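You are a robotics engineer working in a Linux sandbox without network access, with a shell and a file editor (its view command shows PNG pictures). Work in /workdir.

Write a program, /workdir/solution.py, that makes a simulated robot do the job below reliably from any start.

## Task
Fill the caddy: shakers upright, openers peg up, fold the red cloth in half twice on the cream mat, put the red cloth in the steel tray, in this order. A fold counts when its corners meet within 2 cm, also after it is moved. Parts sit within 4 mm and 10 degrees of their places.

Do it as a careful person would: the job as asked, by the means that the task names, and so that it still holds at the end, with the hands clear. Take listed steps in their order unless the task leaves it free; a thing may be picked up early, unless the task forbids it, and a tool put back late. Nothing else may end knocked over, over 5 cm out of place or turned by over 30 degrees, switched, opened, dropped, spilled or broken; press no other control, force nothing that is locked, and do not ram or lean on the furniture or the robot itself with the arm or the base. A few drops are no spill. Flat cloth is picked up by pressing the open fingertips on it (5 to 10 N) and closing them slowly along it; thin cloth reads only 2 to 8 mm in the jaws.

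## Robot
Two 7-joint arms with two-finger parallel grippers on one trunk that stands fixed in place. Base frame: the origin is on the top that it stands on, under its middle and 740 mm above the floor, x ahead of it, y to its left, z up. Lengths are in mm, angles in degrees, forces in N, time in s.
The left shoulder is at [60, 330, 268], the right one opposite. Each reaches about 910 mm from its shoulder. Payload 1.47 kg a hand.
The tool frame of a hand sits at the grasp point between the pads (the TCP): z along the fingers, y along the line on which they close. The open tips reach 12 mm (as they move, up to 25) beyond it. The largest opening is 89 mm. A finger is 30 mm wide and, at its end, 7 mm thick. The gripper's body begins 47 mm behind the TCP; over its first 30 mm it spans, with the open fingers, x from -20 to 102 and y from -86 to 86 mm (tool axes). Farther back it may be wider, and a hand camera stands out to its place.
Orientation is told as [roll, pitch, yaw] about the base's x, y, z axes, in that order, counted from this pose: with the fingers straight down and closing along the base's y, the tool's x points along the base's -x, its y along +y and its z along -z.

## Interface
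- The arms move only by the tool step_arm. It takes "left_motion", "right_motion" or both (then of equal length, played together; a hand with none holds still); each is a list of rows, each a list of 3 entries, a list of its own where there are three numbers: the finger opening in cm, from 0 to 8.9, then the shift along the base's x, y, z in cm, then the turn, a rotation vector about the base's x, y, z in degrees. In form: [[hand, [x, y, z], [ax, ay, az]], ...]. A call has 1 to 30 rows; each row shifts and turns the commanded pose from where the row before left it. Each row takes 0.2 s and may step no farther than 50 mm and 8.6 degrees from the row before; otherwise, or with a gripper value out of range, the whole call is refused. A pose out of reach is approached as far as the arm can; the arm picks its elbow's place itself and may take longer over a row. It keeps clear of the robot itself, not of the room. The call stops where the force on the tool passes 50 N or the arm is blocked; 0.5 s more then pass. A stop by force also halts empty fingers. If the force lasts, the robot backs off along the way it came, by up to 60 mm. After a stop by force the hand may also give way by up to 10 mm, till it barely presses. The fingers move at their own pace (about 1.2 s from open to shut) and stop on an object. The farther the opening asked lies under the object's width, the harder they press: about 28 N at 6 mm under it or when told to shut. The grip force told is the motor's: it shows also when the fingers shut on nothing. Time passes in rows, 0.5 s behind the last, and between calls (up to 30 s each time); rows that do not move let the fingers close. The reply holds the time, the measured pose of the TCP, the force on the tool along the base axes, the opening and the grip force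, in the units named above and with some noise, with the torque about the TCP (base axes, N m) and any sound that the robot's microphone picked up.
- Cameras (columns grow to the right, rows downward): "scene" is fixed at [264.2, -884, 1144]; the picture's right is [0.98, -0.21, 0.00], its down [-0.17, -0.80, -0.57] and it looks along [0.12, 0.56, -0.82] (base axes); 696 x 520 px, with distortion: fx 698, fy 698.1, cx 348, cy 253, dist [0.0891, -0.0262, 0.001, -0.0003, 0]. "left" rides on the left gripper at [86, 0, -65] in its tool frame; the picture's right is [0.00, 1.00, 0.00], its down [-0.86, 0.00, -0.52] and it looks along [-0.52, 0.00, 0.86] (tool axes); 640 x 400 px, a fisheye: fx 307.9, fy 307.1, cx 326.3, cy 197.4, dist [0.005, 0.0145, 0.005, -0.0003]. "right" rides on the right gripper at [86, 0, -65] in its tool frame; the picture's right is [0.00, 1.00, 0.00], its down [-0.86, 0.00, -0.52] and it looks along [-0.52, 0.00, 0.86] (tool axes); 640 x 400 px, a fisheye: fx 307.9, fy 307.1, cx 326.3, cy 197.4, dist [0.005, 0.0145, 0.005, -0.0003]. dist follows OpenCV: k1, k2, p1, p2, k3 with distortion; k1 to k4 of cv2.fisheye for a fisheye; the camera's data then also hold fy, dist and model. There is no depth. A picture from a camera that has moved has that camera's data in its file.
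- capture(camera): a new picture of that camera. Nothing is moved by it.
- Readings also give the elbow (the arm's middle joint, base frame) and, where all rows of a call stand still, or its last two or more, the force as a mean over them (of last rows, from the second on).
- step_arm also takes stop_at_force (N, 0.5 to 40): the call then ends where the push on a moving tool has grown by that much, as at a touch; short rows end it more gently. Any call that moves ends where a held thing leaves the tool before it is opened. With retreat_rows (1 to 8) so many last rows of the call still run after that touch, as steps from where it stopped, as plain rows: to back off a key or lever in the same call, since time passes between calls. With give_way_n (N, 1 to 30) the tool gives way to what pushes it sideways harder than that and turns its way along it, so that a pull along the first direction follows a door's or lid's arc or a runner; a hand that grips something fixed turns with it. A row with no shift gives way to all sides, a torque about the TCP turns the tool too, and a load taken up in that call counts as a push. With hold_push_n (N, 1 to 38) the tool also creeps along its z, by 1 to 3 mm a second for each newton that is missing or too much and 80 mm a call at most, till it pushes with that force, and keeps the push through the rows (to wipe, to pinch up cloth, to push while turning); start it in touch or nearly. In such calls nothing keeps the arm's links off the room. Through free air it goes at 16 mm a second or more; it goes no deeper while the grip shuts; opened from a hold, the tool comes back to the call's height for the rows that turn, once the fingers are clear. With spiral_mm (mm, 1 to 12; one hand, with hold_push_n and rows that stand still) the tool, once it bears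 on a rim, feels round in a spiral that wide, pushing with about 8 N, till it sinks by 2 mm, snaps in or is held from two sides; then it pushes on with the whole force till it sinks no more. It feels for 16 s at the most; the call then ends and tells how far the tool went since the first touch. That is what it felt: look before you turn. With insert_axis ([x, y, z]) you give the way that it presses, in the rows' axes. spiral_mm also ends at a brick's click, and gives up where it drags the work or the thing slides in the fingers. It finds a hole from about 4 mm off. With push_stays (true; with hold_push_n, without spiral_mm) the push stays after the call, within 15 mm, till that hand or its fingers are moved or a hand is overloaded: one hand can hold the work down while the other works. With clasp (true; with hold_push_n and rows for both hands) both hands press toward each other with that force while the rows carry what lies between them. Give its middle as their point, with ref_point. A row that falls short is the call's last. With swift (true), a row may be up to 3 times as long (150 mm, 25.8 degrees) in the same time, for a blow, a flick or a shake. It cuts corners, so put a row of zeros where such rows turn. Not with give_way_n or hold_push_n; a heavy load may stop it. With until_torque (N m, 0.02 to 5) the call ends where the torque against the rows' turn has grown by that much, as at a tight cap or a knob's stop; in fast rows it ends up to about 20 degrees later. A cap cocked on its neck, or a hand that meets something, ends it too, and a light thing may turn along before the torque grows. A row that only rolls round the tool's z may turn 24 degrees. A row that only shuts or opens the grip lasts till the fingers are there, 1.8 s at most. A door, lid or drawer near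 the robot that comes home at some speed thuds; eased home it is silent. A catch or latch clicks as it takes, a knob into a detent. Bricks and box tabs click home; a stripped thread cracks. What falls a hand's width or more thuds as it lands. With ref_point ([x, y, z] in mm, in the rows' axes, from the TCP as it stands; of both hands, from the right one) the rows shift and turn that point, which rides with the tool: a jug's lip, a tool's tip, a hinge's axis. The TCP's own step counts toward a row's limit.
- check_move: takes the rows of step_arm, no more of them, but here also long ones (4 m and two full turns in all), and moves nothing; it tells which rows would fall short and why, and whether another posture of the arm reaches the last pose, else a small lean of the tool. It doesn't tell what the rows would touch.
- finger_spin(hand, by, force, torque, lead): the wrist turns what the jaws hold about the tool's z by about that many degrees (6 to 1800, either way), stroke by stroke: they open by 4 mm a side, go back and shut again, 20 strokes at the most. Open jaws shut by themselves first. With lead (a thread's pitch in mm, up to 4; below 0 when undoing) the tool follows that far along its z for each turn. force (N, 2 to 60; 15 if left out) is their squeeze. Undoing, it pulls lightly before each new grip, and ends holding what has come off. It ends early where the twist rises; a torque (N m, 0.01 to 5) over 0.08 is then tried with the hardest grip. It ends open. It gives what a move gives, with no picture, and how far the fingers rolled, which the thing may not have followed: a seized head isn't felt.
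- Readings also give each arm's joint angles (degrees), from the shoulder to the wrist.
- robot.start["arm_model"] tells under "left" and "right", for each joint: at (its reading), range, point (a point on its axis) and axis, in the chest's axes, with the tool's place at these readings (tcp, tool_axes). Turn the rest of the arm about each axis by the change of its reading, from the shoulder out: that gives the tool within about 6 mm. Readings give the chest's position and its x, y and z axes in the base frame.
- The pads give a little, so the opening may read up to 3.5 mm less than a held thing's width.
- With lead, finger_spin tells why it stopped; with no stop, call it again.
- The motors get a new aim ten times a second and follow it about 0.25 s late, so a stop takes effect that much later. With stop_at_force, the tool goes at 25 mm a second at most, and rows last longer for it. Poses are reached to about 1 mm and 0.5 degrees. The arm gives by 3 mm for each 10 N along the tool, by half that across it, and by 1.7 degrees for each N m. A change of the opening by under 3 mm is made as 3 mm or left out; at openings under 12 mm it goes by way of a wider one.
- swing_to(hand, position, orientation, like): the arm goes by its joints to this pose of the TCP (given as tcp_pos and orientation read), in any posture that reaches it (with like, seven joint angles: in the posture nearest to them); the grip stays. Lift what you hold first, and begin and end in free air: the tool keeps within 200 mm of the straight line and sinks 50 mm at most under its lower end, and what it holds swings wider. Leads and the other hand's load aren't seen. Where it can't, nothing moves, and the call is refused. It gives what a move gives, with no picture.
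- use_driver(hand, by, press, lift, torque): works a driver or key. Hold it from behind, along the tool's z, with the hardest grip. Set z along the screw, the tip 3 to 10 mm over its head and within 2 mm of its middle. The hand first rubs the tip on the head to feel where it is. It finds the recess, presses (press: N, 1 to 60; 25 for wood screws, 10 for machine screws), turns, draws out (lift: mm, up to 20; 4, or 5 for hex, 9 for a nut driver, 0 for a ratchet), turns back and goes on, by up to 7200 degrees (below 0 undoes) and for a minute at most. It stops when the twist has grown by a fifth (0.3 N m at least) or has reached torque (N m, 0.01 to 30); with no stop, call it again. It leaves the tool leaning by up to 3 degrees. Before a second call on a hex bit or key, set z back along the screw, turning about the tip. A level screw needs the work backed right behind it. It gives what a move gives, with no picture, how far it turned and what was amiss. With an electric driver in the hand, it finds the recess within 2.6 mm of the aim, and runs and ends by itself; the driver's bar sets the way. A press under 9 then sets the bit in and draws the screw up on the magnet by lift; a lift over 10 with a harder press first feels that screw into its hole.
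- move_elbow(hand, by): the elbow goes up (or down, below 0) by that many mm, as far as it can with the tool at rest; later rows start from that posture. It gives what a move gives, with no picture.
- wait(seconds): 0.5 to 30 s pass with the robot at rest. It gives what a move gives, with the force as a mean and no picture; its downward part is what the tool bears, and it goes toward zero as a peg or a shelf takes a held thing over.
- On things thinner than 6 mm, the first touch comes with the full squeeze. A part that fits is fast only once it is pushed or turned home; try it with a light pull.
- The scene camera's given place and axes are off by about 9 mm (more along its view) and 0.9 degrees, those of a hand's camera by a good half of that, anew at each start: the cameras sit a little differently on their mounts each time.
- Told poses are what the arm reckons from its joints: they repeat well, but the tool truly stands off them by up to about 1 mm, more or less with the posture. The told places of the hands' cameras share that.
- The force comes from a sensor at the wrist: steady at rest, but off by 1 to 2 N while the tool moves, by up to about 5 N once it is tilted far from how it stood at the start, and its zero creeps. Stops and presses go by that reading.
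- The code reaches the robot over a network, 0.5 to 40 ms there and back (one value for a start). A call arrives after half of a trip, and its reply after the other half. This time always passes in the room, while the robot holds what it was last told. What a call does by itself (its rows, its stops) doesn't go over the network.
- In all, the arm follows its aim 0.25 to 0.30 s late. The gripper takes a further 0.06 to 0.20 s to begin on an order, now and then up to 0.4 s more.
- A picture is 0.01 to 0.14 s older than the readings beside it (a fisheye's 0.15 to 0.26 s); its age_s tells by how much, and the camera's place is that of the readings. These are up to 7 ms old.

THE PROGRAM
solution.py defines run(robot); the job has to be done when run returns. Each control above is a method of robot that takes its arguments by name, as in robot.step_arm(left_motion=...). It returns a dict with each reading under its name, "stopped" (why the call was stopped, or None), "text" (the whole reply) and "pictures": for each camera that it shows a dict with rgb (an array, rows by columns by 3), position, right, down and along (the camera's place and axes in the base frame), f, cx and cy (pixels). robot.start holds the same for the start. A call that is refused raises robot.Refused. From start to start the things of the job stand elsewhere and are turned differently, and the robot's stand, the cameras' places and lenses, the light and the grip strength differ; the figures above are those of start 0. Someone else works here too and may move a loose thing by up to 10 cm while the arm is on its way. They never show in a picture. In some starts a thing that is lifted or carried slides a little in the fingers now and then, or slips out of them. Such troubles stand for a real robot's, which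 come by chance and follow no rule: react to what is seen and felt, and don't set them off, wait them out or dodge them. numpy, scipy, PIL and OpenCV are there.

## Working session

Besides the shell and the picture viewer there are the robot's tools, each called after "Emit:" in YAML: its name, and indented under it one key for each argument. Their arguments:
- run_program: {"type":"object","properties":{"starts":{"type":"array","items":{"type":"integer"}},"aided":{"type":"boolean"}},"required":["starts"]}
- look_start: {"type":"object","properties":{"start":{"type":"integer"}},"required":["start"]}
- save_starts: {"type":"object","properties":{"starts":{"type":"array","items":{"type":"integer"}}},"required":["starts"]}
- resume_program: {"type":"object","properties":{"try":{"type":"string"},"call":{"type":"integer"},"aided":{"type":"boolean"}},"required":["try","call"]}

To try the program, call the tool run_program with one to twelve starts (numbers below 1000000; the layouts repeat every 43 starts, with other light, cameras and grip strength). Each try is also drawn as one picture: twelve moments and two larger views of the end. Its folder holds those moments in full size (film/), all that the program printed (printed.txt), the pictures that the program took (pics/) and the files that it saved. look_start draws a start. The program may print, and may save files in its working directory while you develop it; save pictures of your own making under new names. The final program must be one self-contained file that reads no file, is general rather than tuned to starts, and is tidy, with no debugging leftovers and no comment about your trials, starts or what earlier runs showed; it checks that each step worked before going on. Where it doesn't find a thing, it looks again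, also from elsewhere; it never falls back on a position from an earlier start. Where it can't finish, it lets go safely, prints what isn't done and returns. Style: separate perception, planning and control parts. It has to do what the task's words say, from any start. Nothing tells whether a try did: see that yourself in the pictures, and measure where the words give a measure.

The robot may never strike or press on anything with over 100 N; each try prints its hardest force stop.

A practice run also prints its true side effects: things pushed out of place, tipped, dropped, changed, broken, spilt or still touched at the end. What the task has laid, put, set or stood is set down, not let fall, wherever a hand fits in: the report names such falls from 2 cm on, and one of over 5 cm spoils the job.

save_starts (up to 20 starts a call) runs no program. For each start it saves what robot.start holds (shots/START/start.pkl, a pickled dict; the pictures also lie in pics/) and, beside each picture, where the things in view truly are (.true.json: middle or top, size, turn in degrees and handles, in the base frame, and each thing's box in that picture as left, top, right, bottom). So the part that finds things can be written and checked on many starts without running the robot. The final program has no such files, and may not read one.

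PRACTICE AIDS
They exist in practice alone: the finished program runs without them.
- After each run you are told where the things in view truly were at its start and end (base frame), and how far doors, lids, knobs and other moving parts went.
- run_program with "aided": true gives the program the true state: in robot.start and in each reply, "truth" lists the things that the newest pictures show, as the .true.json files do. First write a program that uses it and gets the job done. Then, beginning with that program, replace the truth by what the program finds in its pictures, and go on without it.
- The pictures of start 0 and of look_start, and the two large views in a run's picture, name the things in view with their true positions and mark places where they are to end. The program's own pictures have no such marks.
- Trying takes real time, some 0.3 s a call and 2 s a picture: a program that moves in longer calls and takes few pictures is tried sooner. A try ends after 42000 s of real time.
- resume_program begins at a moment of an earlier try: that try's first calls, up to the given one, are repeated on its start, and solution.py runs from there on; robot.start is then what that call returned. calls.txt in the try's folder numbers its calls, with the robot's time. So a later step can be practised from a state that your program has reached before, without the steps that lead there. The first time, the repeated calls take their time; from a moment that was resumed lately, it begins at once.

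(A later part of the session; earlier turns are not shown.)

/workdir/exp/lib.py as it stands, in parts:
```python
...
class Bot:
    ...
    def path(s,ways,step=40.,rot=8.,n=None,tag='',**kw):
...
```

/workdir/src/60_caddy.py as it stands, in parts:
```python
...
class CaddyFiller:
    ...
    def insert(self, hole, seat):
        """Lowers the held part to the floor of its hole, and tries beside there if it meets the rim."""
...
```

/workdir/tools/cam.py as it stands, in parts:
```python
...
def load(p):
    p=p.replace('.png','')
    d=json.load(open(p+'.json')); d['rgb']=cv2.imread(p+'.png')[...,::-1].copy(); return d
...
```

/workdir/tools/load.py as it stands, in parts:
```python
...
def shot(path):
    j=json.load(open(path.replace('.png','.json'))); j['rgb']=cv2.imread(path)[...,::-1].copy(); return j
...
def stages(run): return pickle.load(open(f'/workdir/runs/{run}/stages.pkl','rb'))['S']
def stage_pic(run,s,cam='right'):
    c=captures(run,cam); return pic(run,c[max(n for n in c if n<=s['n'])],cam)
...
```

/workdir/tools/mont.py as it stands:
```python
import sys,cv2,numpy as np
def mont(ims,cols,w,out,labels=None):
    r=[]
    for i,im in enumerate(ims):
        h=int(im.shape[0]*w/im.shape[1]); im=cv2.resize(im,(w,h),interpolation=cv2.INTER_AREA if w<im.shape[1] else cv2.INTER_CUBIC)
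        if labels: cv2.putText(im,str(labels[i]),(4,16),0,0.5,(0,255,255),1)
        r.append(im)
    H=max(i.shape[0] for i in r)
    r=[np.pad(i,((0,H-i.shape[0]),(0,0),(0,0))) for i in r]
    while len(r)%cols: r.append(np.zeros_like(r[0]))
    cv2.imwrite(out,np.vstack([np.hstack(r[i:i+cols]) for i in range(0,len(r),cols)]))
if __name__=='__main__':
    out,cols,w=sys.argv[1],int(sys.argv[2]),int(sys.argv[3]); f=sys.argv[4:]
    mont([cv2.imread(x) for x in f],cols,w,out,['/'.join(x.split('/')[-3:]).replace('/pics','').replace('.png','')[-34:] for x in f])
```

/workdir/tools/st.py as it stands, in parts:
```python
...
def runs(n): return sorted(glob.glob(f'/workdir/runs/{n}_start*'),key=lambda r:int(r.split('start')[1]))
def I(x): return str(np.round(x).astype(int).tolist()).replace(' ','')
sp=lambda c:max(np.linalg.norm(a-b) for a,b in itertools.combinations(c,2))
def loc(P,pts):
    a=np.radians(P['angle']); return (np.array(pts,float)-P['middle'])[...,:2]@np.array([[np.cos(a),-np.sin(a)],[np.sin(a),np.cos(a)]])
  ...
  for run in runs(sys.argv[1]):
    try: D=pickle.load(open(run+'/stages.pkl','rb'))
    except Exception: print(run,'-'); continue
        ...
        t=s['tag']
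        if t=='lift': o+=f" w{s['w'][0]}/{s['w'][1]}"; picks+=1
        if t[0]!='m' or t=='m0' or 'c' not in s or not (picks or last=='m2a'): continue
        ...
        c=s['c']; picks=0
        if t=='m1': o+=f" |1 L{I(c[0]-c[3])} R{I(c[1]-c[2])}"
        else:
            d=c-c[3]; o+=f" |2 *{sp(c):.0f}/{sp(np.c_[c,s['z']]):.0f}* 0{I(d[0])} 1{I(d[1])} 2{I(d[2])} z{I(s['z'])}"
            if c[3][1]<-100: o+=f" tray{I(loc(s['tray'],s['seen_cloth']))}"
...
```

Emit:
run_program:
  starts: [0,2,5,14,22,1,3,4,9,13,12,23]
  aided: true

```text
start 0: the program ran to its end; ended at 27 s after 11 calls; force stops 0; side effects: none; picture: runs/025_start0/film.png
truly, at the start (base frame, mm): stall caddy middle [351.0, -336.0, 16.0], turned 4.0 degrees; salt shaker middle [154.0, -274.0, 37.0], turned -149.0 degrees; peg opener middle [370.0, -247.0, 9.0], turned -87.0 degrees; mint shaker middle [161.0, -161.0, 37.0], turned 70.0 degrees; peg opener middle [403.0, -177.0, 9.0], turned -82.0 degrees; spice shaker middle [289.0, -251.0, 37.0], turned -92.0 degrees; red cloth middle [421.0, 21.0, 5.0], its own corners [[228.0, 172.0, 5.0], [223.0, -110.0, 6.0], [605.0, -123.0, 5.0], [611.0, 159.0, 5.0]], 100% lying open; cream mat top [429.0, 30.0, 4.0], turned -90.0 degrees; tray top [640.0, -266.0, 4.0], turned -3.0 degrees; steel tray middle [640.0, -266.0, 10.0], turned -3.0 degrees
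truly, at the end (base frame, mm): stall caddy middle [351.0, -336.0, 16.0], turned 4.0 degrees; salt shaker middle [154.0, -274.0, 37.0], turned -149.0 degrees; peg opener middle [370.0, -247.0, 9.0], turned -87.0 degrees; mint shaker middle [161.0, -161.0, 37.0], turned 70.0 degrees; peg opener middle [403.0, -177.0, 9.0], turned -82.0 degrees; spice shaker middle [289.0, -251.0, 37.0], turned -92.0 degrees; red cloth middle [421.0, 21.0, 5.0], its own corners [[228.0, 172.0, 5.0], [223.0, -110.0, 6.0], [605.0, -123.0, 5.0], [611.0, 159.0, 5.0]], 100% lying open; cream mat top [429.0, 30.0, 4.0], turned -90.0 degrees; tray top [640.0, -266.0, 4.0], turned -3.0 degrees
!! <run_path>.Failure: the right hand fell short of its goal

start 2: the program ran to its end; ended at 183 s after 77 calls; force stops 0; side effects: none; picture: runs/025_start2/film.png
truly, at the start (base frame, mm): stall caddy middle [295.0, -385.0, 16.0], turned -4.0 degrees; salt shaker middle [130.0, -99.0, 37.0], turned -132.0 degrees; peg opener middle [217.0, -232.0, 9.0], turned -117.0 degrees; mint shaker middle [334.0, -289.0, 37.0], turned -165.0 degrees; peg opener middle [366.0, -221.0, 9.0], turned -91.0 degrees; spice shaker middle [399.0, -289.0, 37.0], turned -68.0 degrees; red cloth middle [445.0, -18.0, 5.0], its own corners [[251.0, 132.0, 5.0], [248.0, -150.0, 6.0], [630.0, -161.0, 5.0], [634.0, 121.0, 5.0]], 100% lying open; cream mat top [429.0, -20.0, 4.0], turned -90.0 degrees; tray top [645.0, -325.0, 4.0], turned 1.0 degrees; steel tray middle [645.0, -325.0, 10.0], turned 1.0 degrees
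truly, at the end (base frame, mm): stall caddy middle [295.0, -385.0, 16.0], turned -4.0 degrees; salt shaker middle [130.0, -99.0, 37.0], turned -132.0 degrees; peg opener middle [217.0, -232.0, 9.0], turned -117.0 degrees; mint shaker middle [334.0, -289.0, 37.0], turned -165.0 degrees; peg opener middle [366.0, -221.0, 9.0], turned -91.0 degrees; spice shaker middle [399.0, -289.0, 37.0], turned -68.0 degrees; red cloth middle [493.0, 6.0, 11.0], its own corners [[384.0, 84.0, 5.0], [423.0, 59.0, 5.0], [431.0, 66.0, 5.0], [401.0, 95.0, 6.0]], 30% lying open; cream mat top [429.0, -20.0, 4.0], turned -90.0 degrees; tray top [645.0, -325.0, 4.0], turned 1.0 degrees; steel tray middle [645.0, -325.0, 10.0], turned 1.0 degrees
!! <run_path>.Failure: the cloth did not fold again: it lies askew

start 5: the program ran to its end; ended at 158 s after 68 calls; force stops 0; side effects: none; picture: runs/025_start5/film.png
truly, at the start (base frame, mm): stall caddy middle [278.0, -395.0, 16.0], turned 0.0 degrees; salt shaker middle [130.0, -250.0, 37.0], turned 118.0 degrees; peg opener middle [213.0, -218.0, 9.0], turned -86.0 degrees; mint shaker middle [313.0, -308.0, 37.0], turned -99.0 degrees; peg opener middle [383.0, -227.0, 9.0], turned -86.0 degrees; spice shaker middle [376.0, -291.0, 37.0], turned -57.0 degrees; red cloth middle [387.0, -27.0, 5.0], its own corners [[194.0, 124.0, 5.0], [189.0, -159.0, 6.0], [572.0, -171.0, 5.0], [577.0, 111.0, 5.0]], 100% lying open; cream mat top [379.0, -20.0, 4.0], turned -90.0 degrees; tray top [586.0, -312.0, 4.0], turned 1.0 degrees; steel tray middle [586.0, -312.0, 10.0], turned 1.0 degrees
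truly, at the end (base frame, mm): stall caddy middle [278.0, -395.0, 16.0], turned 0.0 degrees; salt shaker middle [130.0, -250.0, 37.0], turned 118.0 degrees; peg opener middle [213.0, -218.0, 9.0], turned -86.0 degrees; mint shaker middle [313.0, -308.0, 37.0], turned -99.0 degrees; peg opener middle [383.0, -227.0, 9.0], turned -86.0 degrees; spice shaker middle [376.0, -291.0, 37.0], turned -57.0 degrees; red cloth middle [471.0, -36.0, 15.0], its own corners [[328.0, 8.0, 5.0], [350.0, -3.0, 5.0], [520.0, -37.0, 5.0], [472.0, 93.0, 5.0]], 36% lying open; cream mat top [379.0, -20.0, 4.0], turned -90.0 degrees; tray top [586.0, -312.0, 4.0], turned 1.0 degrees; steel tray middle [586.0, -312.0, 10.0], turned 1.0 degrees
!! <run_path>.Failure: the cloth did not fold again: it lies askew

start 14: the program ran to its end; ended at 168 s after 69 calls; force stops 0; side effects: none; picture: runs/025_start14/film.png
truly, at the start (base frame, mm): stall caddy middle [275.0, -341.0, 16.0], turned -4.0 degrees; salt shaker middle [131.0, -183.0, 37.0], turned 93.0 degrees; peg opener middle [237.0, -190.0, 9.0], turned -88.0 degrees; mint shaker middle [123.0, -12.0, 37.0], turned -44.0 degrees; peg opener middle [357.0, -197.0, 9.0], turned -112.0 degrees; spice shaker middle [231.0, -244.0, 37.0], turned 91.0 degrees; red cloth middle [380.0, 30.0, 5.0], its own corners [[185.0, 179.0, 5.0], [183.0, -104.0, 6.0], [566.0, -113.0, 5.0], [569.0, 170.0, 5.0]], 100% lying open; cream mat top [379.0, 30.0, 4.0], turned -90.0 degrees; tray top [588.0, -276.0, 4.0], turned 0.0 degrees; steel tray middle [588.0, -276.0, 10.0], turned 0.0 degrees
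truly, at the end (base frame, mm): stall caddy middle [275.0, -341.0, 16.0], turned -4.0 degrees; salt shaker middle [131.0, -183.0, 37.0], turned 93.0 degrees; peg opener middle [237.0, -190.0, 9.0], turned -88.0 degrees; mint shaker middle [123.0, -12.0, 37.0], turned -44.0 degrees; peg opener middle [357.0, -197.0, 9.0], turned -112.0 degrees; spice shaker middle [231.0, -244.0, 37.0], turned 91.0 degrees; red cloth middle [464.0, 45.0, 12.0], its own corners [[326.0, 88.0, 6.0], [337.0, 81.0, 5.0], [527.0, 52.0, 5.0], [498.0, 181.0, 6.0]], 38% lying open; cream mat top [379.0, 30.0, 4.0], turned -90.0 degrees; tray top [588.0, -276.0, 4.0], turned 0.0 degrees; steel tray middle [588.0, -276.0, 10.0], turned 0.0 degrees
!! <run_path>.Failure: the cloth did not fold again: it lies askew

start 22: the program ran to its end; ended at 172 s after 75 calls; force stops 0; side effects: none; picture: runs/025_start22/film.png
truly, at the start (base frame, mm): stall caddy middle [293.0, -438.0, 16.0], turned -171.0 degrees; salt shaker middle [312.0, -320.0, 37.0], turned -100.0 degrees; peg opener middle [250.0, -263.0, 9.0], turned -92.0 degrees; mint shaker middle [205.0, -329.0, 37.0], turned 113.0 degrees; peg opener middle [394.0, -271.0, 9.0], turned -86.0 degrees; spice shaker middle [410.0, -333.0, 37.0], turned -110.0 degrees; red cloth middle [424.0, -65.0, 5.0], its own corners [[224.0, 76.0, 5.0], [233.0, -206.0, 6.0], [615.0, -200.0, 5.0], [607.0, 82.0, 5.0]], 100% lying open; cream mat top [429.0, -70.0, 4.0], turned -90.0 degrees; tray top [616.0, -355.0, 4.0], turned 0.0 degrees
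truly, at the end (base frame, mm): stall caddy middle [293.0, -438.0, 16.0], turned -171.0 degrees; salt shaker middle [312.0, -320.0, 37.0], turned -100.0 degrees; peg opener middle [250.0, -263.0, 9.0], turned -92.0 degrees; mint shaker middle [205.0, -329.0, 37.0], turned 113.0 degrees; peg opener middle [394.0, -271.0, 9.0], turned -86.0 degrees; spice shaker middle [410.0, -333.0, 37.0], turned -110.0 degrees; red cloth middle [530.0, 4.0, 15.0], its own corners [[389.0, 50.0, 5.0], [406.0, 42.0, 5.0], [569.0, -6.0, 5.0], [604.0, 132.0, 1.0]], 36% lying open; cream mat top [429.0, -70.0, 4.0], turned -90.0 degrees; tray top [616.0, -355.0, 4.0], turned 0.0 degrees
!! <run_path>.Failure: the cloth did not fold again: it lies askew

start 1: the program ran to its end; ended at 150 s after 69 calls; force stops 0; side effects: none; picture: runs/025_start1/film.png
truly, at the start (base frame, mm): stall caddy middle [322.0, -334.0, 16.0], turned -3.0 degrees; salt shaker middle [288.0, -253.0, 37.0], turned -118.0 degrees; peg opener middle [238.0, -163.0, 9.0], turned -92.0 degrees; mint shaker middle [418.0, -244.0, 37.0], turned 16.0 degrees; peg opener middle [349.0, -166.0, 9.0], turned -93.0 degrees; spice shaker middle [129.0, -212.0, 37.0], turned -145.0 degrees; red cloth middle [430.0, 30.0, 5.0], its own corners [[235.0, 179.0, 5.0], [233.0, -104.0, 6.0], [616.0, -113.0, 5.0], [619.0, 170.0, 5.0]], 100% lying open; cream mat top [429.0, 30.0, 4.0], turned -90.0 degrees; tray top [629.0, -257.0, 4.0], turned 0.0 degrees; steel tray middle [629.0, -257.0, 10.0], turned 0.0 degrees
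truly, at the end (base frame, mm): stall caddy middle [322.0, -334.0, 16.0], turned -3.0 degrees; salt shaker middle [288.0, -253.0, 37.0], turned -118.0 degrees; peg opener middle [238.0, -163.0, 9.0], turned -92.0 degrees; mint shaker middle [418.0, -244.0, 37.0], turned 16.0 degrees; peg opener middle [349.0, -166.0, 9.0], turned -93.0 degrees; spice shaker middle [129.0, -212.0, 37.0], turned -145.0 degrees; red cloth middle [528.0, 13.0, 13.0], its own corners [[379.0, 51.0, 5.0], [398.0, 50.0, 5.0], [486.0, 55.0, 5.0], [609.0, 145.0, 6.0]], 39% lying open; cream mat top [429.0, 30.0, 4.0], turned -90.0 degrees; tray top [629.0, -257.0, 4.0], turned 0.0 degrees; steel tray middle [629.0, -257.0, 10.0], turned 0.0 degrees
!! <run_path>.Failure: the cloth did not fold again: it lies askew

start 3: the program ran to its end; ended at 143 s after 67 calls; force stops 0; side effects: none; picture: runs/025_start3/film.png
truly, at the start (base frame, mm): stall caddy middle [332.0, -344.0, 16.0], turned 3.0 degrees; salt shaker middle [126.0, -203.0, 37.0], turned -54.0 degrees; peg opener middle [261.0, -190.0, 9.0], turned -82.0 degrees; mint shaker middle [296.0, -244.0, 37.0], turned -131.0 degrees; peg opener middle [383.0, -172.0, 9.0], turned -97.0 degrees; spice shaker middle [426.0, -235.0, 37.0], turned -107.0 degrees; red cloth middle [430.0, 30.0, 5.0], its own corners [[235.0, 179.0, 5.0], [233.0, -104.0, 6.0], [616.0, -113.0, 5.0], [619.0, 170.0, 5.0]], 100% lying open; cream mat top [429.0, 30.0, 4.0], turned -90.0 degrees; tray top [629.0, -257.0, 4.0], turned 0.0 degrees; steel tray middle [629.0, -257.0, 10.0], turned 0.0 degrees
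truly, at the end (base frame, mm): stall caddy middle [332.0, -344.0, 16.0], turned 3.0 degrees; salt shaker middle [126.0, -203.0, 37.0], turned -54.0 degrees; peg opener middle [261.0, -190.0, 9.0], turned -82.0 degrees; mint shaker middle [296.0, -244.0, 37.0], turned -131.0 degrees; peg opener middle [383.0, -172.0, 9.0], turned -97.0 degrees; spice shaker middle [426.0, -235.0, 37.0], turned -107.0 degrees; red cloth middle [480.0, 18.0, 10.0], its own corners [[382.0, 89.0, 6.0], [394.0, 53.0, 5.0], [395.0, 55.0, 5.0], [388.0, 89.0, 5.0]], 28% lying open; cream mat top [429.0, 30.0, 4.0], turned -90.0 degrees; tray top [629.0, -257.0, 4.0], turned 0.0 degrees; steel tray middle [629.0, -257.0, 10.0], turned 0.0 degrees
!! <run_path>.Failure: the cloth did not fold again: it lies askew

start 4: the program ran to its end; ended at 154 s after 72 calls; force stops 0; side effects: none; picture: runs/025_start4/film.png
truly, at the start (base frame, mm): stall caddy middle [479.0, -384.0, 16.0], turned 43.0 degrees; salt shaker middle [402.0, -335.0, 37.0], turned 124.0 degrees; peg opener middle [371.0, -293.0, 9.0], turned -46.0 degrees; mint shaker middle [524.0, -204.0, 37.0], turned -132.0 degrees; peg opener middle [462.0, -198.0, 9.0], turned -44.0 degrees; spice shaker middle [288.0, -362.0, 37.0], turned -140.0 degrees; red cloth middle [354.0, -28.0, 5.0], its own corners [[110.0, -61.0, 5.0], [309.0, -262.0, 6.0], [586.0, 3.0, 5.0], [388.0, 204.0, 5.0]], 100% lying open; cream mat top [353.0, -29.0, 4.0], turned -45.0 degrees; tray top [697.0, -90.0, 4.0], turned 45.0 degrees; steel tray middle [697.0, -90.0, 10.0], turned 45.0 degrees
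truly, at the end (base frame, mm): stall caddy middle [479.0, -384.0, 16.0], turned 43.0 degrees; salt shaker middle [402.0, -335.0, 37.0], turned 124.0 degrees; peg opener middle [371.0, -293.0, 9.0], turned -46.0 degrees; mint shaker middle [524.0, -204.0, 37.0], turned -132.0 degrees; peg opener middle [462.0, -198.0, 9.0], turned -44.0 degrees; spice shaker middle [288.0, -362.0, 37.0], turned -140.0 degrees; red cloth middle [402.0, 34.0, 14.0], its own corners [[275.0, -33.0, 5.0], [295.0, -36.0, 5.0], [368.0, 19.0, 5.0], [328.0, 141.0, 6.0]], 35% lying open; cream mat top [353.0, -29.0, 4.0], turned -45.0 degrees; tray top [697.0, -90.0, 4.0], turned 45.0 degrees; steel tray middle [697.0, -90.0, 10.0], turned 45.0 degrees
!! <run_path>.Failure: the cloth did not fold again: it lies askew

start 9: the program ran to its end; ended at 190 s after 89 calls; force stops 0; side effects: none; picture: runs/025_start9/film.png
truly, at the start (base frame, mm): stall caddy middle [467.0, -364.0, 16.0], turned 45.0 degrees; salt shaker middle [385.0, -312.0, 37.0], turned -106.0 degrees; peg opener middle [289.0, -312.0, 9.0], turned -55.0 degrees; mint shaker middle [224.0, -370.0, 37.0], turned 53.0 degrees; peg opener middle [401.0, -196.0, 9.0], turned -41.0 degrees; spice shaker middle [481.0, -222.0, 37.0], turned 101.0 degrees; red cloth middle [275.0, -38.0, 5.0], its own corners [[31.0, -64.0, 5.0], [224.0, -270.0, 6.0], [507.0, -13.0, 5.0], [315.0, 193.0, 5.0]], 100% lying open; cream mat top [282.0, -29.0, 4.0], turned -45.0 degrees; tray top [634.0, -94.0, 4.0], turned 44.0 degrees; steel tray middle [634.0, -94.0, 10.0], turned 44.0 degrees
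truly, at the end (base frame, mm): stall caddy middle [467.0, -364.0, 16.0], turned 45.0 degrees; salt shaker middle [385.0, -312.0, 37.0], turned -106.0 degrees; peg opener middle [289.0, -312.0, 9.0], turned -55.0 degrees; mint shaker middle [224.0, -370.0, 37.0], turned 53.0 degrees; peg opener middle [401.0, -196.0, 9.0], turned -41.0 degrees; spice shaker middle [481.0, -222.0, 37.0], turned 101.0 degrees; red cloth middle [655.0, -64.0, 10.0], its own corners [[534.0, -69.0, 8.0], [551.0, -84.0, 5.0], [552.0, -70.0, 6.0], [539.0, -68.0, 6.0]], 26% lying open; cream mat top [282.0, -29.0, 4.0], turned -45.0 degrees; tray top [634.0, -94.0, 4.0], turned 44.0 degrees; steel tray middle [634.0, -94.0, 10.0], turned 44.0 degrees
Done 190.1

start 13: the program ran to its end; ended at 160 s after 74 calls; force stops 0; side effects: none; picture: runs/025_start13/film.png
truly, at the start (base frame, mm): stall caddy middle [468.0, -302.0, 16.0], turned 45.0 degrees; salt shaker middle [402.0, -210.0, 37.0], turned -121.0 degrees; peg opener middle [309.0, -224.0, 9.0], turned -45.0 degrees; mint shaker middle [304.0, -319.0, 37.0], turned 150.0 degrees; peg opener middle [377.0, -152.0, 9.0], turned -54.0 degrees; spice shaker middle [480.0, -178.0, 37.0], turned 49.0 degrees; red cloth middle [297.0, 48.0, 5.0], its own corners [[55.0, 10.0, 5.0], [258.0, -186.0, 6.0], [528.0, 84.0, 5.0], [326.0, 281.0, 5.0]], 100% lying open; cream mat top [282.0, 42.0, 4.0], turned -45.0 degrees; tray top [645.0, -20.0, 4.0], turned 42.0 degrees; steel tray middle [645.0, -20.0, 10.0], turned 42.0 degrees
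truly, at the end (base frame, mm): stall caddy middle [468.0, -302.0, 16.0], turned 45.0 degrees; salt shaker middle [402.0, -210.0, 37.0], turned -121.0 degrees; peg opener middle [309.0, -224.0, 9.0], turned -45.0 degrees; mint shaker middle [304.0, -319.0, 37.0], turned 150.0 degrees; peg opener middle [377.0, -152.0, 9.0], turned -54.0 degrees; spice shaker middle [480.0, -178.0, 37.0], turned 49.0 degrees; red cloth middle [338.0, 114.0, 13.0], its own corners [[208.0, 45.0, 5.0], [226.0, 38.0, 5.0], [378.0, 170.0, 5.0], [268.0, 227.0, 8.0]], 36% lying open; cream mat top [282.0, 42.0, 4.0], turned -45.0 degrees; tray top [645.0, -20.0, 4.0], turned 42.0 degrees; steel tray middle [645.0, -20.0, 10.0], turned 42.0 degrees
!! <run_path>.Failure: the cloth did not fold again: it lies askew

start 12: the program ran to its end; ended at 207 s after 92 calls; force stops 0; side effects: none; picture: runs/025_start12/film.png
truly, at the start (base frame, mm): stall caddy middle [421.0, -384.0, 16.0], turned 37.0 degrees; salt shaker middle [223.0, -331.0, 37.0], turned -115.0 degrees; peg opener middle [307.0, -285.0, 9.0], turned -51.0 degrees; mint shaker middle [310.0, -354.0, 37.0], turned 38.0 degrees; peg opener middle [399.0, -234.0, 9.0], turned -46.0 degrees; spice shaker middle [478.0, -192.0, 37.0], turned -29.0 degrees; red cloth middle [276.0, -45.0, 5.0], its own corners [[33.0, -82.0, 5.0], [235.0, -279.0, 6.0], [507.0, -10.0, 5.0], [306.0, 187.0, 5.0]], 100% lying open; cream mat top [282.0, -29.0, 4.0], turned -45.0 degrees; tray top [627.0, -90.0, 4.0], turned 45.0 degrees; steel tray middle [627.0, -90.0, 10.0], turned 45.0 degrees
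truly, at the end (base frame, mm): stall caddy middle [421.0, -384.0, 16.0], turned 37.0 degrees; salt shaker middle [223.0, -331.0, 37.0], turned -115.0 degrees; peg opener middle [307.0, -285.0, 9.0], turned -51.0 degrees; mint shaker middle [310.0, -354.0, 37.0], turned 38.0 degrees; peg opener middle [399.0, -234.0, 9.0], turned -46.0 degrees; spice shaker middle [478.0, -192.0, 37.0], turned -29.0 degrees; red cloth middle [335.0, 44.0, 14.0], its own corners [[208.0, -18.0, 5.0], [222.0, -12.0, 5.0], [374.0, 73.0, 5.0], [227.0, 100.0, 5.0]], 36% lying open; cream mat top [282.0, -29.0, 4.0], turned -45.0 degrees; tray top [627.0, -90.0, 4.0], turned 45.0 degrees; steel tray middle [627.0, -90.0, 10.0], turned 45.0 degrees
! Trying again, because a pinch was stopped: stopped in row 10 (left hand): the held thing left the tool; the commanded pose is now the measured one.
!! <run_path>.Failure: the cloth did not fold again: it lies askew

start 23: the program ran to its end; ended at 114 s after 46 calls; force stops 0; side effects: none; picture: runs/025_start23/film.png
truly, at the start (base frame, mm): stall caddy middle [326.0, -426.0, 16.0], turned -125.0 degrees; salt shaker middle [386.0, -224.0, 37.0], turned -179.0 degrees; peg opener middle [308.0, -266.0, 9.0], turned -45.0 degrees; mint shaker middle [516.0, -197.0, 37.0], turned 107.0 degrees; peg opener middle [392.0, -137.0, 9.0], turned -42.0 degrees; spice shaker middle [440.0, -181.0, 37.0], turned -36.0 degrees; red cloth middle [301.0, 47.0, 5.0], its own corners [[59.0, 8.0, 5.0], [263.0, -188.0, 6.0], [532.0, 84.0, 5.0], [329.0, 280.0, 5.0]], 100% lying open; cream mat top [282.0, 42.0, 4.0], turned -45.0 degrees; tray top [620.0, -51.0, 4.0], turned 45.0 degrees; steel tray middle [620.0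, -51.0, 10.0], turned 45.0 degrees
truly, at the end (base frame, mm): stall caddy middle [326.0, -426.0, 16.0], turned -125.0 degrees; salt shaker middle [386.0, -224.0, 37.0], turned -179.0 degrees; peg opener middle [308.0, -266.0, 9.0], turned -45.0 degrees; mint shaker middle [516.0, -197.0, 37.0], turned 107.0 degrees; peg opener middle [392.0, -137.0, 9.0], turned -42.0 degrees; spice shaker middle [440.0, -181.0, 37.0], turned -36.0 degrees; red cloth middle [328.0, 80.0, 8.0], its own corners [[155.0, 119.0, 5.0], [355.0, -81.0, 6.0], [373.0, -76.0, 5.0], [174.0, 124.0, 5.0]], 50% lying open; cream mat top [282.0, 42.0, 4.0], turned -45.0 degrees; tray top [620.0, -51.0, 4.0], turned 45.0 degrees; steel tray middle [620.0, -51.0, 10.0], turned 45.0 degrees
!! <run_path>.Failure: the cloth did not fold in half: it lies askew
```

```bash
cd /workdir; python3 tools/st.py 025 | sed 's/|1 L/L/'; grep -h "reach" runs/025_start*/out.txt | tr '\n' ' '; tail -22 runs/025_start0/out.txt | grep "^#" | tail -3 | cut -c1-330; cat > tools/hem.py <<'EOF'
import sys; sys.path.insert(0,'/workdir/tools')
from load import *
from st import runs,I,loc,sp
from mont import mont
ims=[];lab=[]
for r in runs(sys.argv[1]):
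    run=r.split('/')[-1]
    if len(sys.argv)>2 and run[9:] not in sys.argv[2:]: continue
    try: S=stages(run)
    except Exception: continue
    for i,s in enumerate(S):
        if s['tag']=='top' and any(e['tag']=='m1' for e in S[:i]):
            for x,cam in ((S[i-1],'right'),(S[i-1],'left'),(s,'right'),(S[i+2],'right')):
                try: p=stage_pic(run,x,cam).shot['rgb'][...,::-1].copy()
                except Exception: p=np.zeros((400,640,3),np.uint8)
                ims.append(p if x['tag'][0]=='m' else p[100:400,80:560].copy()); lab.append(f"{run[9:]} {x['tag']}")
mont(ims,4,400,'/workdir/view/c.png',lab)
EOF
python3 tools/hem.py 025 2 3 9 14 5 13
```

```text
/workdir/runs/025_start0 -
1: h=(3,1.5,20,1) l=(3,0,0,1) w2.7/2.7 L[-20,1] R[-10,1] w2.7/2.3 |2 *248/248* 0[-231,-93] 1[-212,-94] 2[-124,-89] z[5,5,5,6]
2: h=(2,1.5,12) w2.7/2.7 L[-20,3] R[-8,2] w4.1/7.1 |2 *50/50* 0[-17,-11] 1[22,-36] 2[30,-29] z[5,5,5,6]
3: h=(3,1.5,30,1) l=(3,0,0,1) w2.8/2.8 L[-10,3] R[-6,3] w4.8/2.4 |2 *38/38* 0[-6,0] 1[6,-36] 2[7,-34] z[6,5,5,5]
4: h=(2,1.5,12,1) l=(3,0,0,1) w2.9/2.9 L[-12,6] R[-18,6] w2.9/2.3 |2 *182/182* 0[-160,-86] 1[-148,-102] 2[-58,-115] z[5,5,5,6]
5: h=(3,1.5,30) w2.7/2.7 L[-14,5] R[-19,5] w2.7/2.4 |2 *197/197* 0[-144,-85] 1[-122,-96] 2[48,-130] z[5,5,5,5]
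9: p=(38,5) w2.9/2.9 L[-11,3] R[-6,4] w3.5/2.3 |2 *37/37* 0[-8,5] 1[19,-21] 2[10,-13] z[6,5,5,5] w4.3/24.4 |2 *23/23* 0[-4,3] 1[-3,-20] 2[8,-11] z[8,5,6,6] tray[[-55,-56],[133,-59],[134,62],[-53,87]]
12: h=(3,0,20) l=(0,0) w2.8/2.8 L[-16,4] R[-16,6] w2.4/2.4 |2 *189/189* 0[-97,-70] 1[-83,-76] 2[85,-123] z[5,5,5,5]
13: p=(52,9) w2.8/2.4 L[-13,4] R[-14,4] w2.8/7.6 |2 *211/211* 0[-171,-86] 1[-164,-103] 2[37,-118] z[5,5,5,8]
14: h=(1,1.5,20) l=(0,0) w2.7/2.7 L[-11,4] R[-11,4] w2.7/2.7 |2 *204/204* 0[-172,-93] 1[-161,-100] 2[29,-129] z[6,5,5,6]
22: h=(5,1.5,20) l=(8,0) w2.8/2.4 L[-10,5] R[-11,5] w2.8/2.4 |2 *230/230* 0[-215,-81] 1[-198,-89] 2[-36,-138] z[5,5,5,1]
23: h=(5,1.5,28) p=(44,5) w3.2/2.9 L[-17,10] R[-16,9]
#11 [26.7] step_arm13  r p[363.9, 94.7, 176.2] o[0.3, 30.9, 97.8] F[0.4, 0.2, 0.6] w88.7 g0.0 j[55, 34, 10, 79, -22, 95, 151] (11s) NOTE ['right hand out of reach, approached as far as the arm can: row 11 (row 11: the arm would meet the other arm; short by 34.0 mm and 1.0 degrees)']   reach -3.5   reach -4.0   reach -3.0   reach -3.0   reach 0.0   reach -0.5   reach 1.0   reach 3.0   reach -3.0   reach -4.0   reach 2.3999999999999986 #10 capture right
#11 [26.7] step_arm13  r p[363.9, 94.7, 176.2] o[0.3, 30.9, 97.8] F[0.4, 0.2, 0.6] w88.7 g0.0 j[55, 34, 10, 79, -22, 95, 151] (11s) NOTE ['right hand out of reach, approached as far as the arm can: row 11 (row 11: the arm would meet the other arm; short by 34.0 mm and 1.0 degrees)']
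```

View /workdir/view/c.png

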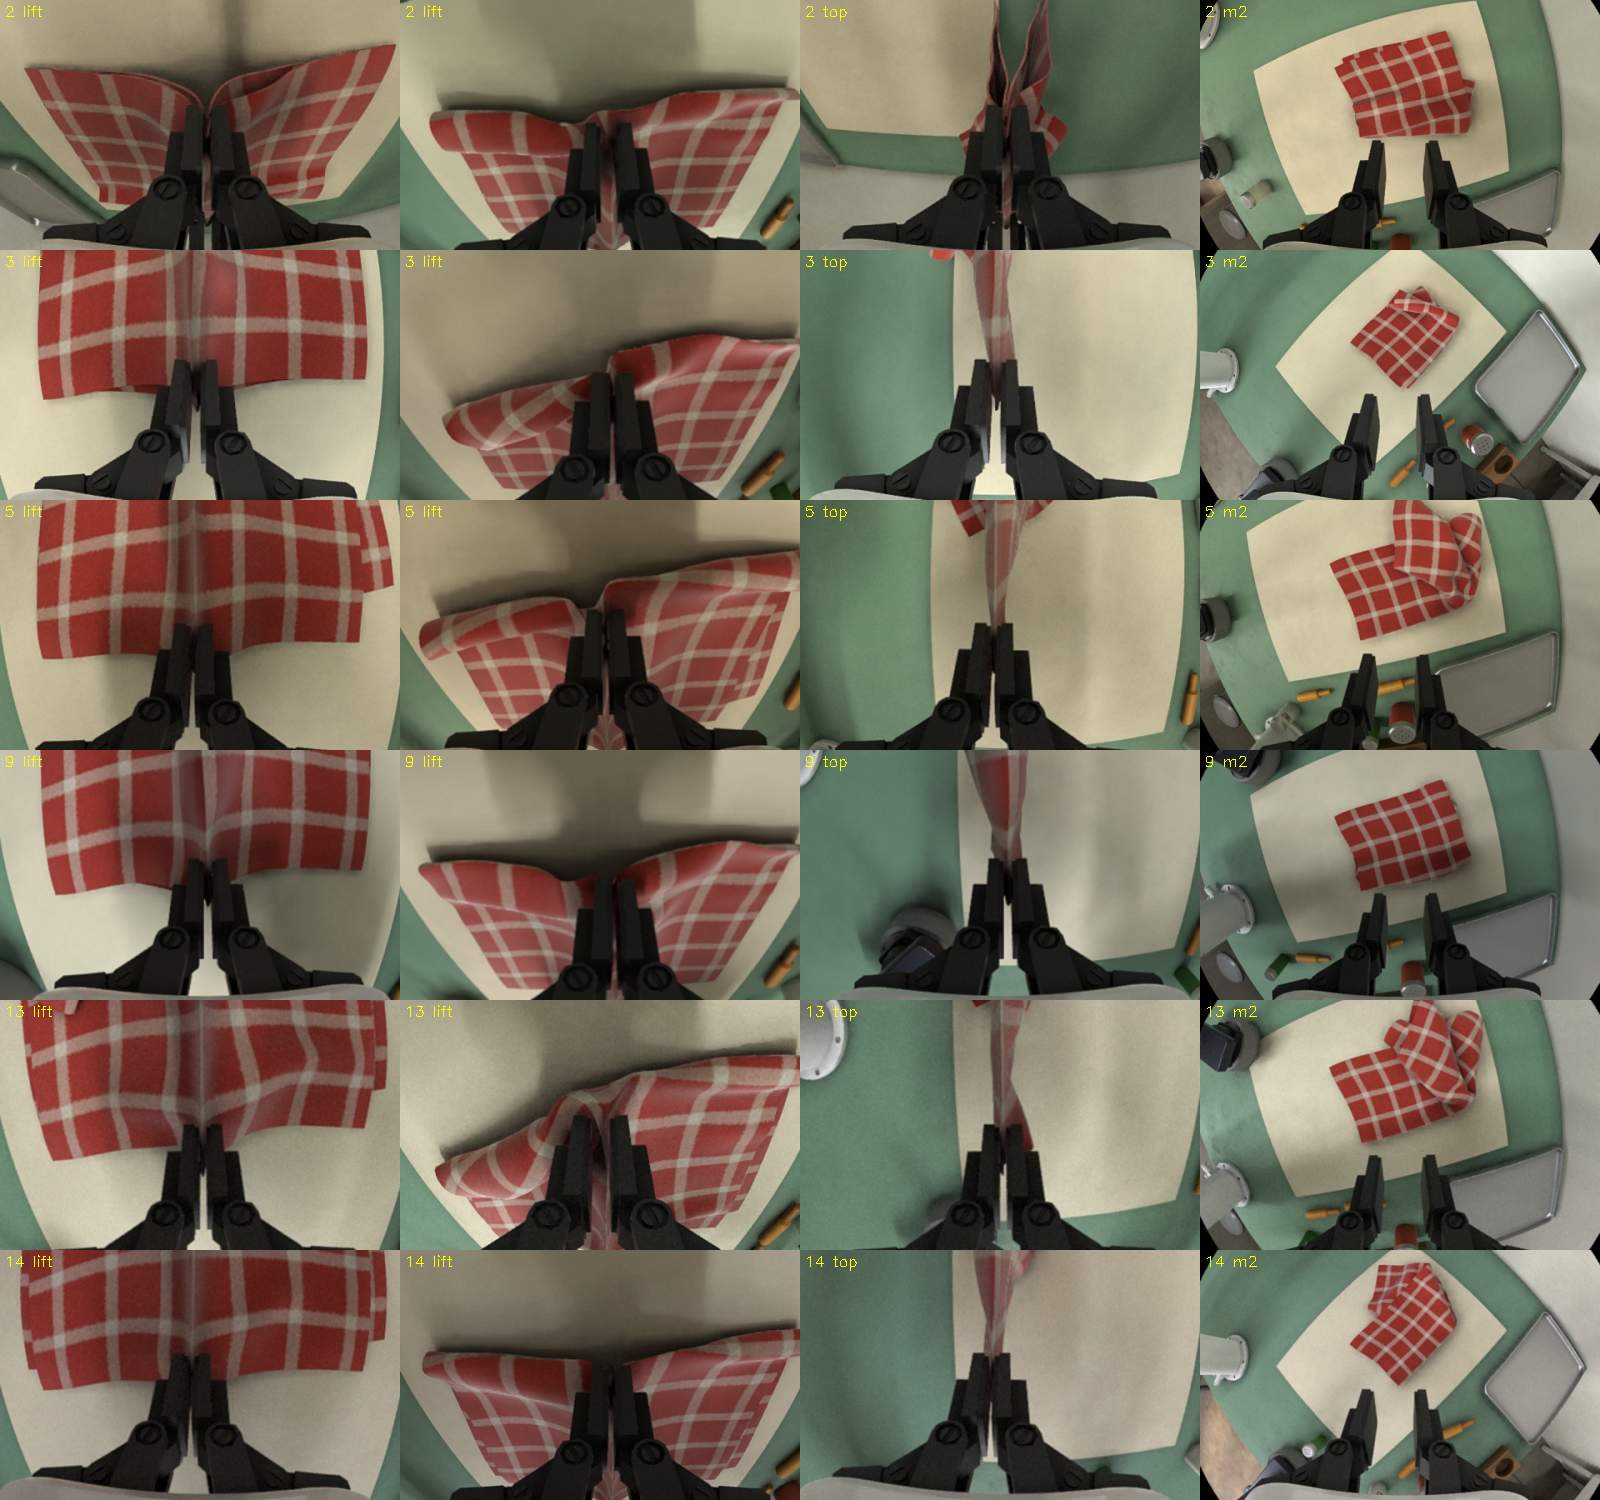

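```bash
cd /workdir; cat > tools/f2.py <<'EOF'
import sys; sys.path.insert(0,'/workdir/tools')
from load import *
from st import runs,I,loc,sp
for r in runs(sys.argv[1]):
    try: D=pickle.load(open(r+'/stages.pkl','rb'))
    except Exception: print(r[-8:],'-'); continue
    S=D['S']; o=r.split('start')[1]+': '+' '.join(f'{k}={v}'.replace(' ','') for k,v in D['v'].items() if k!='start'); folds=0
    for i,s in enumerate(S):
        t=s['tag']; c=s.get('c')
        if t=='pre' and S[i-1]['tag']=='m1':
            m=S[i-1]; c=m['c']; h=m['hull']; far=h[np.argsort(h[:,0])[2:]].mean(0)
            o+=f" at R{I(s['tips'][0]-(c[2]+c[3])/2)} L{I(s['tips'][1]-far)}"
        if t=='lift' and i>3: o+=f" w{s['w'][0]}"+(f"/{s['w'][1]}" if s['w'][1]<20 else '')
        if t=='m1' and S[i-1]['tag']=='laid': o+=f" L{I(c[0]-c[3])} R{I(c[1]-c[2])}"
        if t=='m2' and S[i-1]['tag']=='laid':
            d=c-c[3]; o+=f" *{sp(np.c_[c,s['z']]):.0f}* {I(d[:3])[1:-1]}"+(f" z{I(s['z'])}" if s['z'].max()>12 else '')+f" t{s['t']['top_z']:.0f}"
            if S[i-2]['tag']=='tow': o+=f" out{(abs(loc(s['tray'],s['t']['corners']))-(132,102)).max():.0f}"
    print(o)
EOF
python3 tools/f2.py 025; cat dev/mock.py
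```

```text
5_start0 -
1: h=(3,1.5,20,1) l=(3,0,0,1) L[-20,1] R[-10,1] at R[5,-1] L[-12,1] w2.7/2.3 *248* [-231,-93],[-212,-94],[-124,-89] t37
2: h=(2,1.5,12) L[-20,3] R[-8,2] at R[1,-1] L[-16,0] w4.1/7.1 *50* [-17,-11],[22,-36],[30,-29] t38
3: h=(3,1.5,30,1) l=(3,0,0,1) L[-10,3] R[-6,3] at R[2,-2] L[-14,-3] w4.8/2.4 *38* [-6,0],[6,-36],[7,-34] t42
4: h=(2,1.5,12,1) l=(3,0,0,1) L[-12,6] R[-18,6] at R[5,2] L[-16,-2] w2.9/2.3 *182* [-160,-86],[-148,-102],[-58,-115] t51
5: h=(3,1.5,30) L[-14,5] R[-19,5] at R[3,3] L[-15,1] w2.7/2.4 *197* [-144,-85],[-122,-96],[48,-130] t46
9: p=(38,5) L[-11,3] R[-6,4] at R[6,0] L[-12,-2] w3.5/2.3 *37* [-8,5],[19,-21],[10,-13] t40 w4.3 *23* [-4,3],[-3,-20],[8,-11] t39 out-3
12: h=(3,0,20) l=(0,0) L[-16,4] R[-16,6] at R[4,2] L[-12,0] w2.4/2.4 *189* [-97,-70],[-83,-76],[85,-123] t43
13: p=(52,9) L[-13,4] R[-14,4] at R[6,2] L[-12,4] w2.8/7.6 *211* [-171,-86],[-164,-103],[37,-118] t42
14: h=(1,1.5,20) l=(0,0) L[-11,4] R[-11,4] at R[3,0] L[-10,0] w2.7/2.7 *204* [-172,-93],[-161,-100],[29,-129] t54
22: h=(5,1.5,20) l=(8,0) L[-10,5] R[-11,5] at R[9,3] L[-20,8] w2.8/2.4 *230* [-215,-81],[-198,-89],[-36,-138] t55
23: h=(5,1.5,28) p=(44,5) L[-17,10] R[-16,9]
"""A kinematic stand-in for the robot, to catch slips in the code before a real try."""
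import sys,os,json,glob,pickle,numpy as np
from scipy.spatial.transform import Rotation
class Mock:
    class Refused(Exception): pass
    def __init__(s,start,G,cloths):
        s.start=pickle.load(open(f'/workdir/shots/{start}/start.pkl','rb')); s.G=G
        t=json.load(open(glob.glob(f'/workdir/shots/{start}/**/*scene.true.json',recursive=True)[0])); s.T=t if isinstance(t,list) else t['things']
        s.start['truth']=s.T; s.st={k:v for k,v in s.start.items() if k!='pictures'}; s.arms={h:G['Arm'](s.start,h) for h in('left','right')}; s.cloths=cloths; s.pinches=0
        s.st.update(text='',stopped=None); s.cmd={}
    def pose(s,h):
        r,t,y=s.st[h+'_orientation']; return s.G['Pose'](np.array(s.st[h+'_tcp_pos'],float),y,t,r)
    def put(s,h,p,j):
        s.st[h+'_tcp_pos']=p.point.round(1).tolist(); s.st[h+'_orientation']=[round(float(x),1) for x in(p.roll,p.tilt,p.yaw)]; s.st[h+'_joint angles']=j.round(1).tolist()
    def step_arm(s,**kw):
        s.st=dict(s.st); s.pinches+='hold_push_n' in kw and len(kw['right_motion'])!=6
        for h in('left','right'):
            rows=kw.get(h+'_motion')
            if not rows: continue
            assert 1<=len(rows)<=30; p=s.pose(h); j=np.array(s.st[h+'_joint angles'],float)
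            for w,d,r in rows:
                assert 0<=w<=8.9 and np.linalg.norm(d)<=5 and (np.linalg.norm(r)<=8.6),(w,d,r)
                R=Rotation.from_rotvec(r,degrees=True).as_matrix()@p.axes@np.diag([-1.,1,-1]); a,b,c=Rotation.from_matrix(R).as_euler('xyz',degrees=True)
                p=s.G['Pose'](p.point+np.array(d)*10,c,b,a); (j,),(ok,)=s.arms[h]._solve(j[None],[p],np.ones(7),6)
                if not ok or s.arms[h].slack(j)<0: print('MOCK short',h,p,j.round())
            s.put(h,p,j); s.st[h+'_width']=max(w*10,4.5)
        s.st['time']+=len(rows or kw['left_motion'])*.2+.5
        return s.st
    def swing_to(s,hand,position,orientation,like):
        s.st=dict(s.st); s.put(hand,s.G['Pose'](np.array(position),*orientation[::-1]),np.array(like)); return s.st
    def capture(s,camera):
        m=[t for t in s.T if t['name']=='cream mat'][0]; M=s.G['Placed'](np.array(m['top'],float),m['yaw']+90)
        own,hull=s.cloths[0 if s.pinches<2 or (s.pinches==2 and s.st['right_width']<10) else 1]; f=lambda c:M.at(*np.array(c,float).T).tolist()
        return dict(pictures={},truth=[dict(name='red cloth',own_corners=f(own),corners=f(hull),top_z=19)])
CL=[([(-35,141),(-33,-141),(-31,-141),(-27,141)],[(-35,141),(-33,-141),(160,-141),(160,141)]),([(-35,141),(-33,141),(-31,141),(-27,141)],[(-35,141),(-33,0),(160,0),(160,141)])]
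if __name__=='__main__':
    os.makedirs('/tmp/mock',exist_ok=True); os.chdir('/tmp/mock')
    for st in sys.argv[1:]:
        G={}; exec(open('/workdir/solution.py').read(),G); G['run'](Mock(int(st),G,CL)); print(st,[l[:150] for l in open('out.txt') if l.startswith('MOCK')][:3])
```

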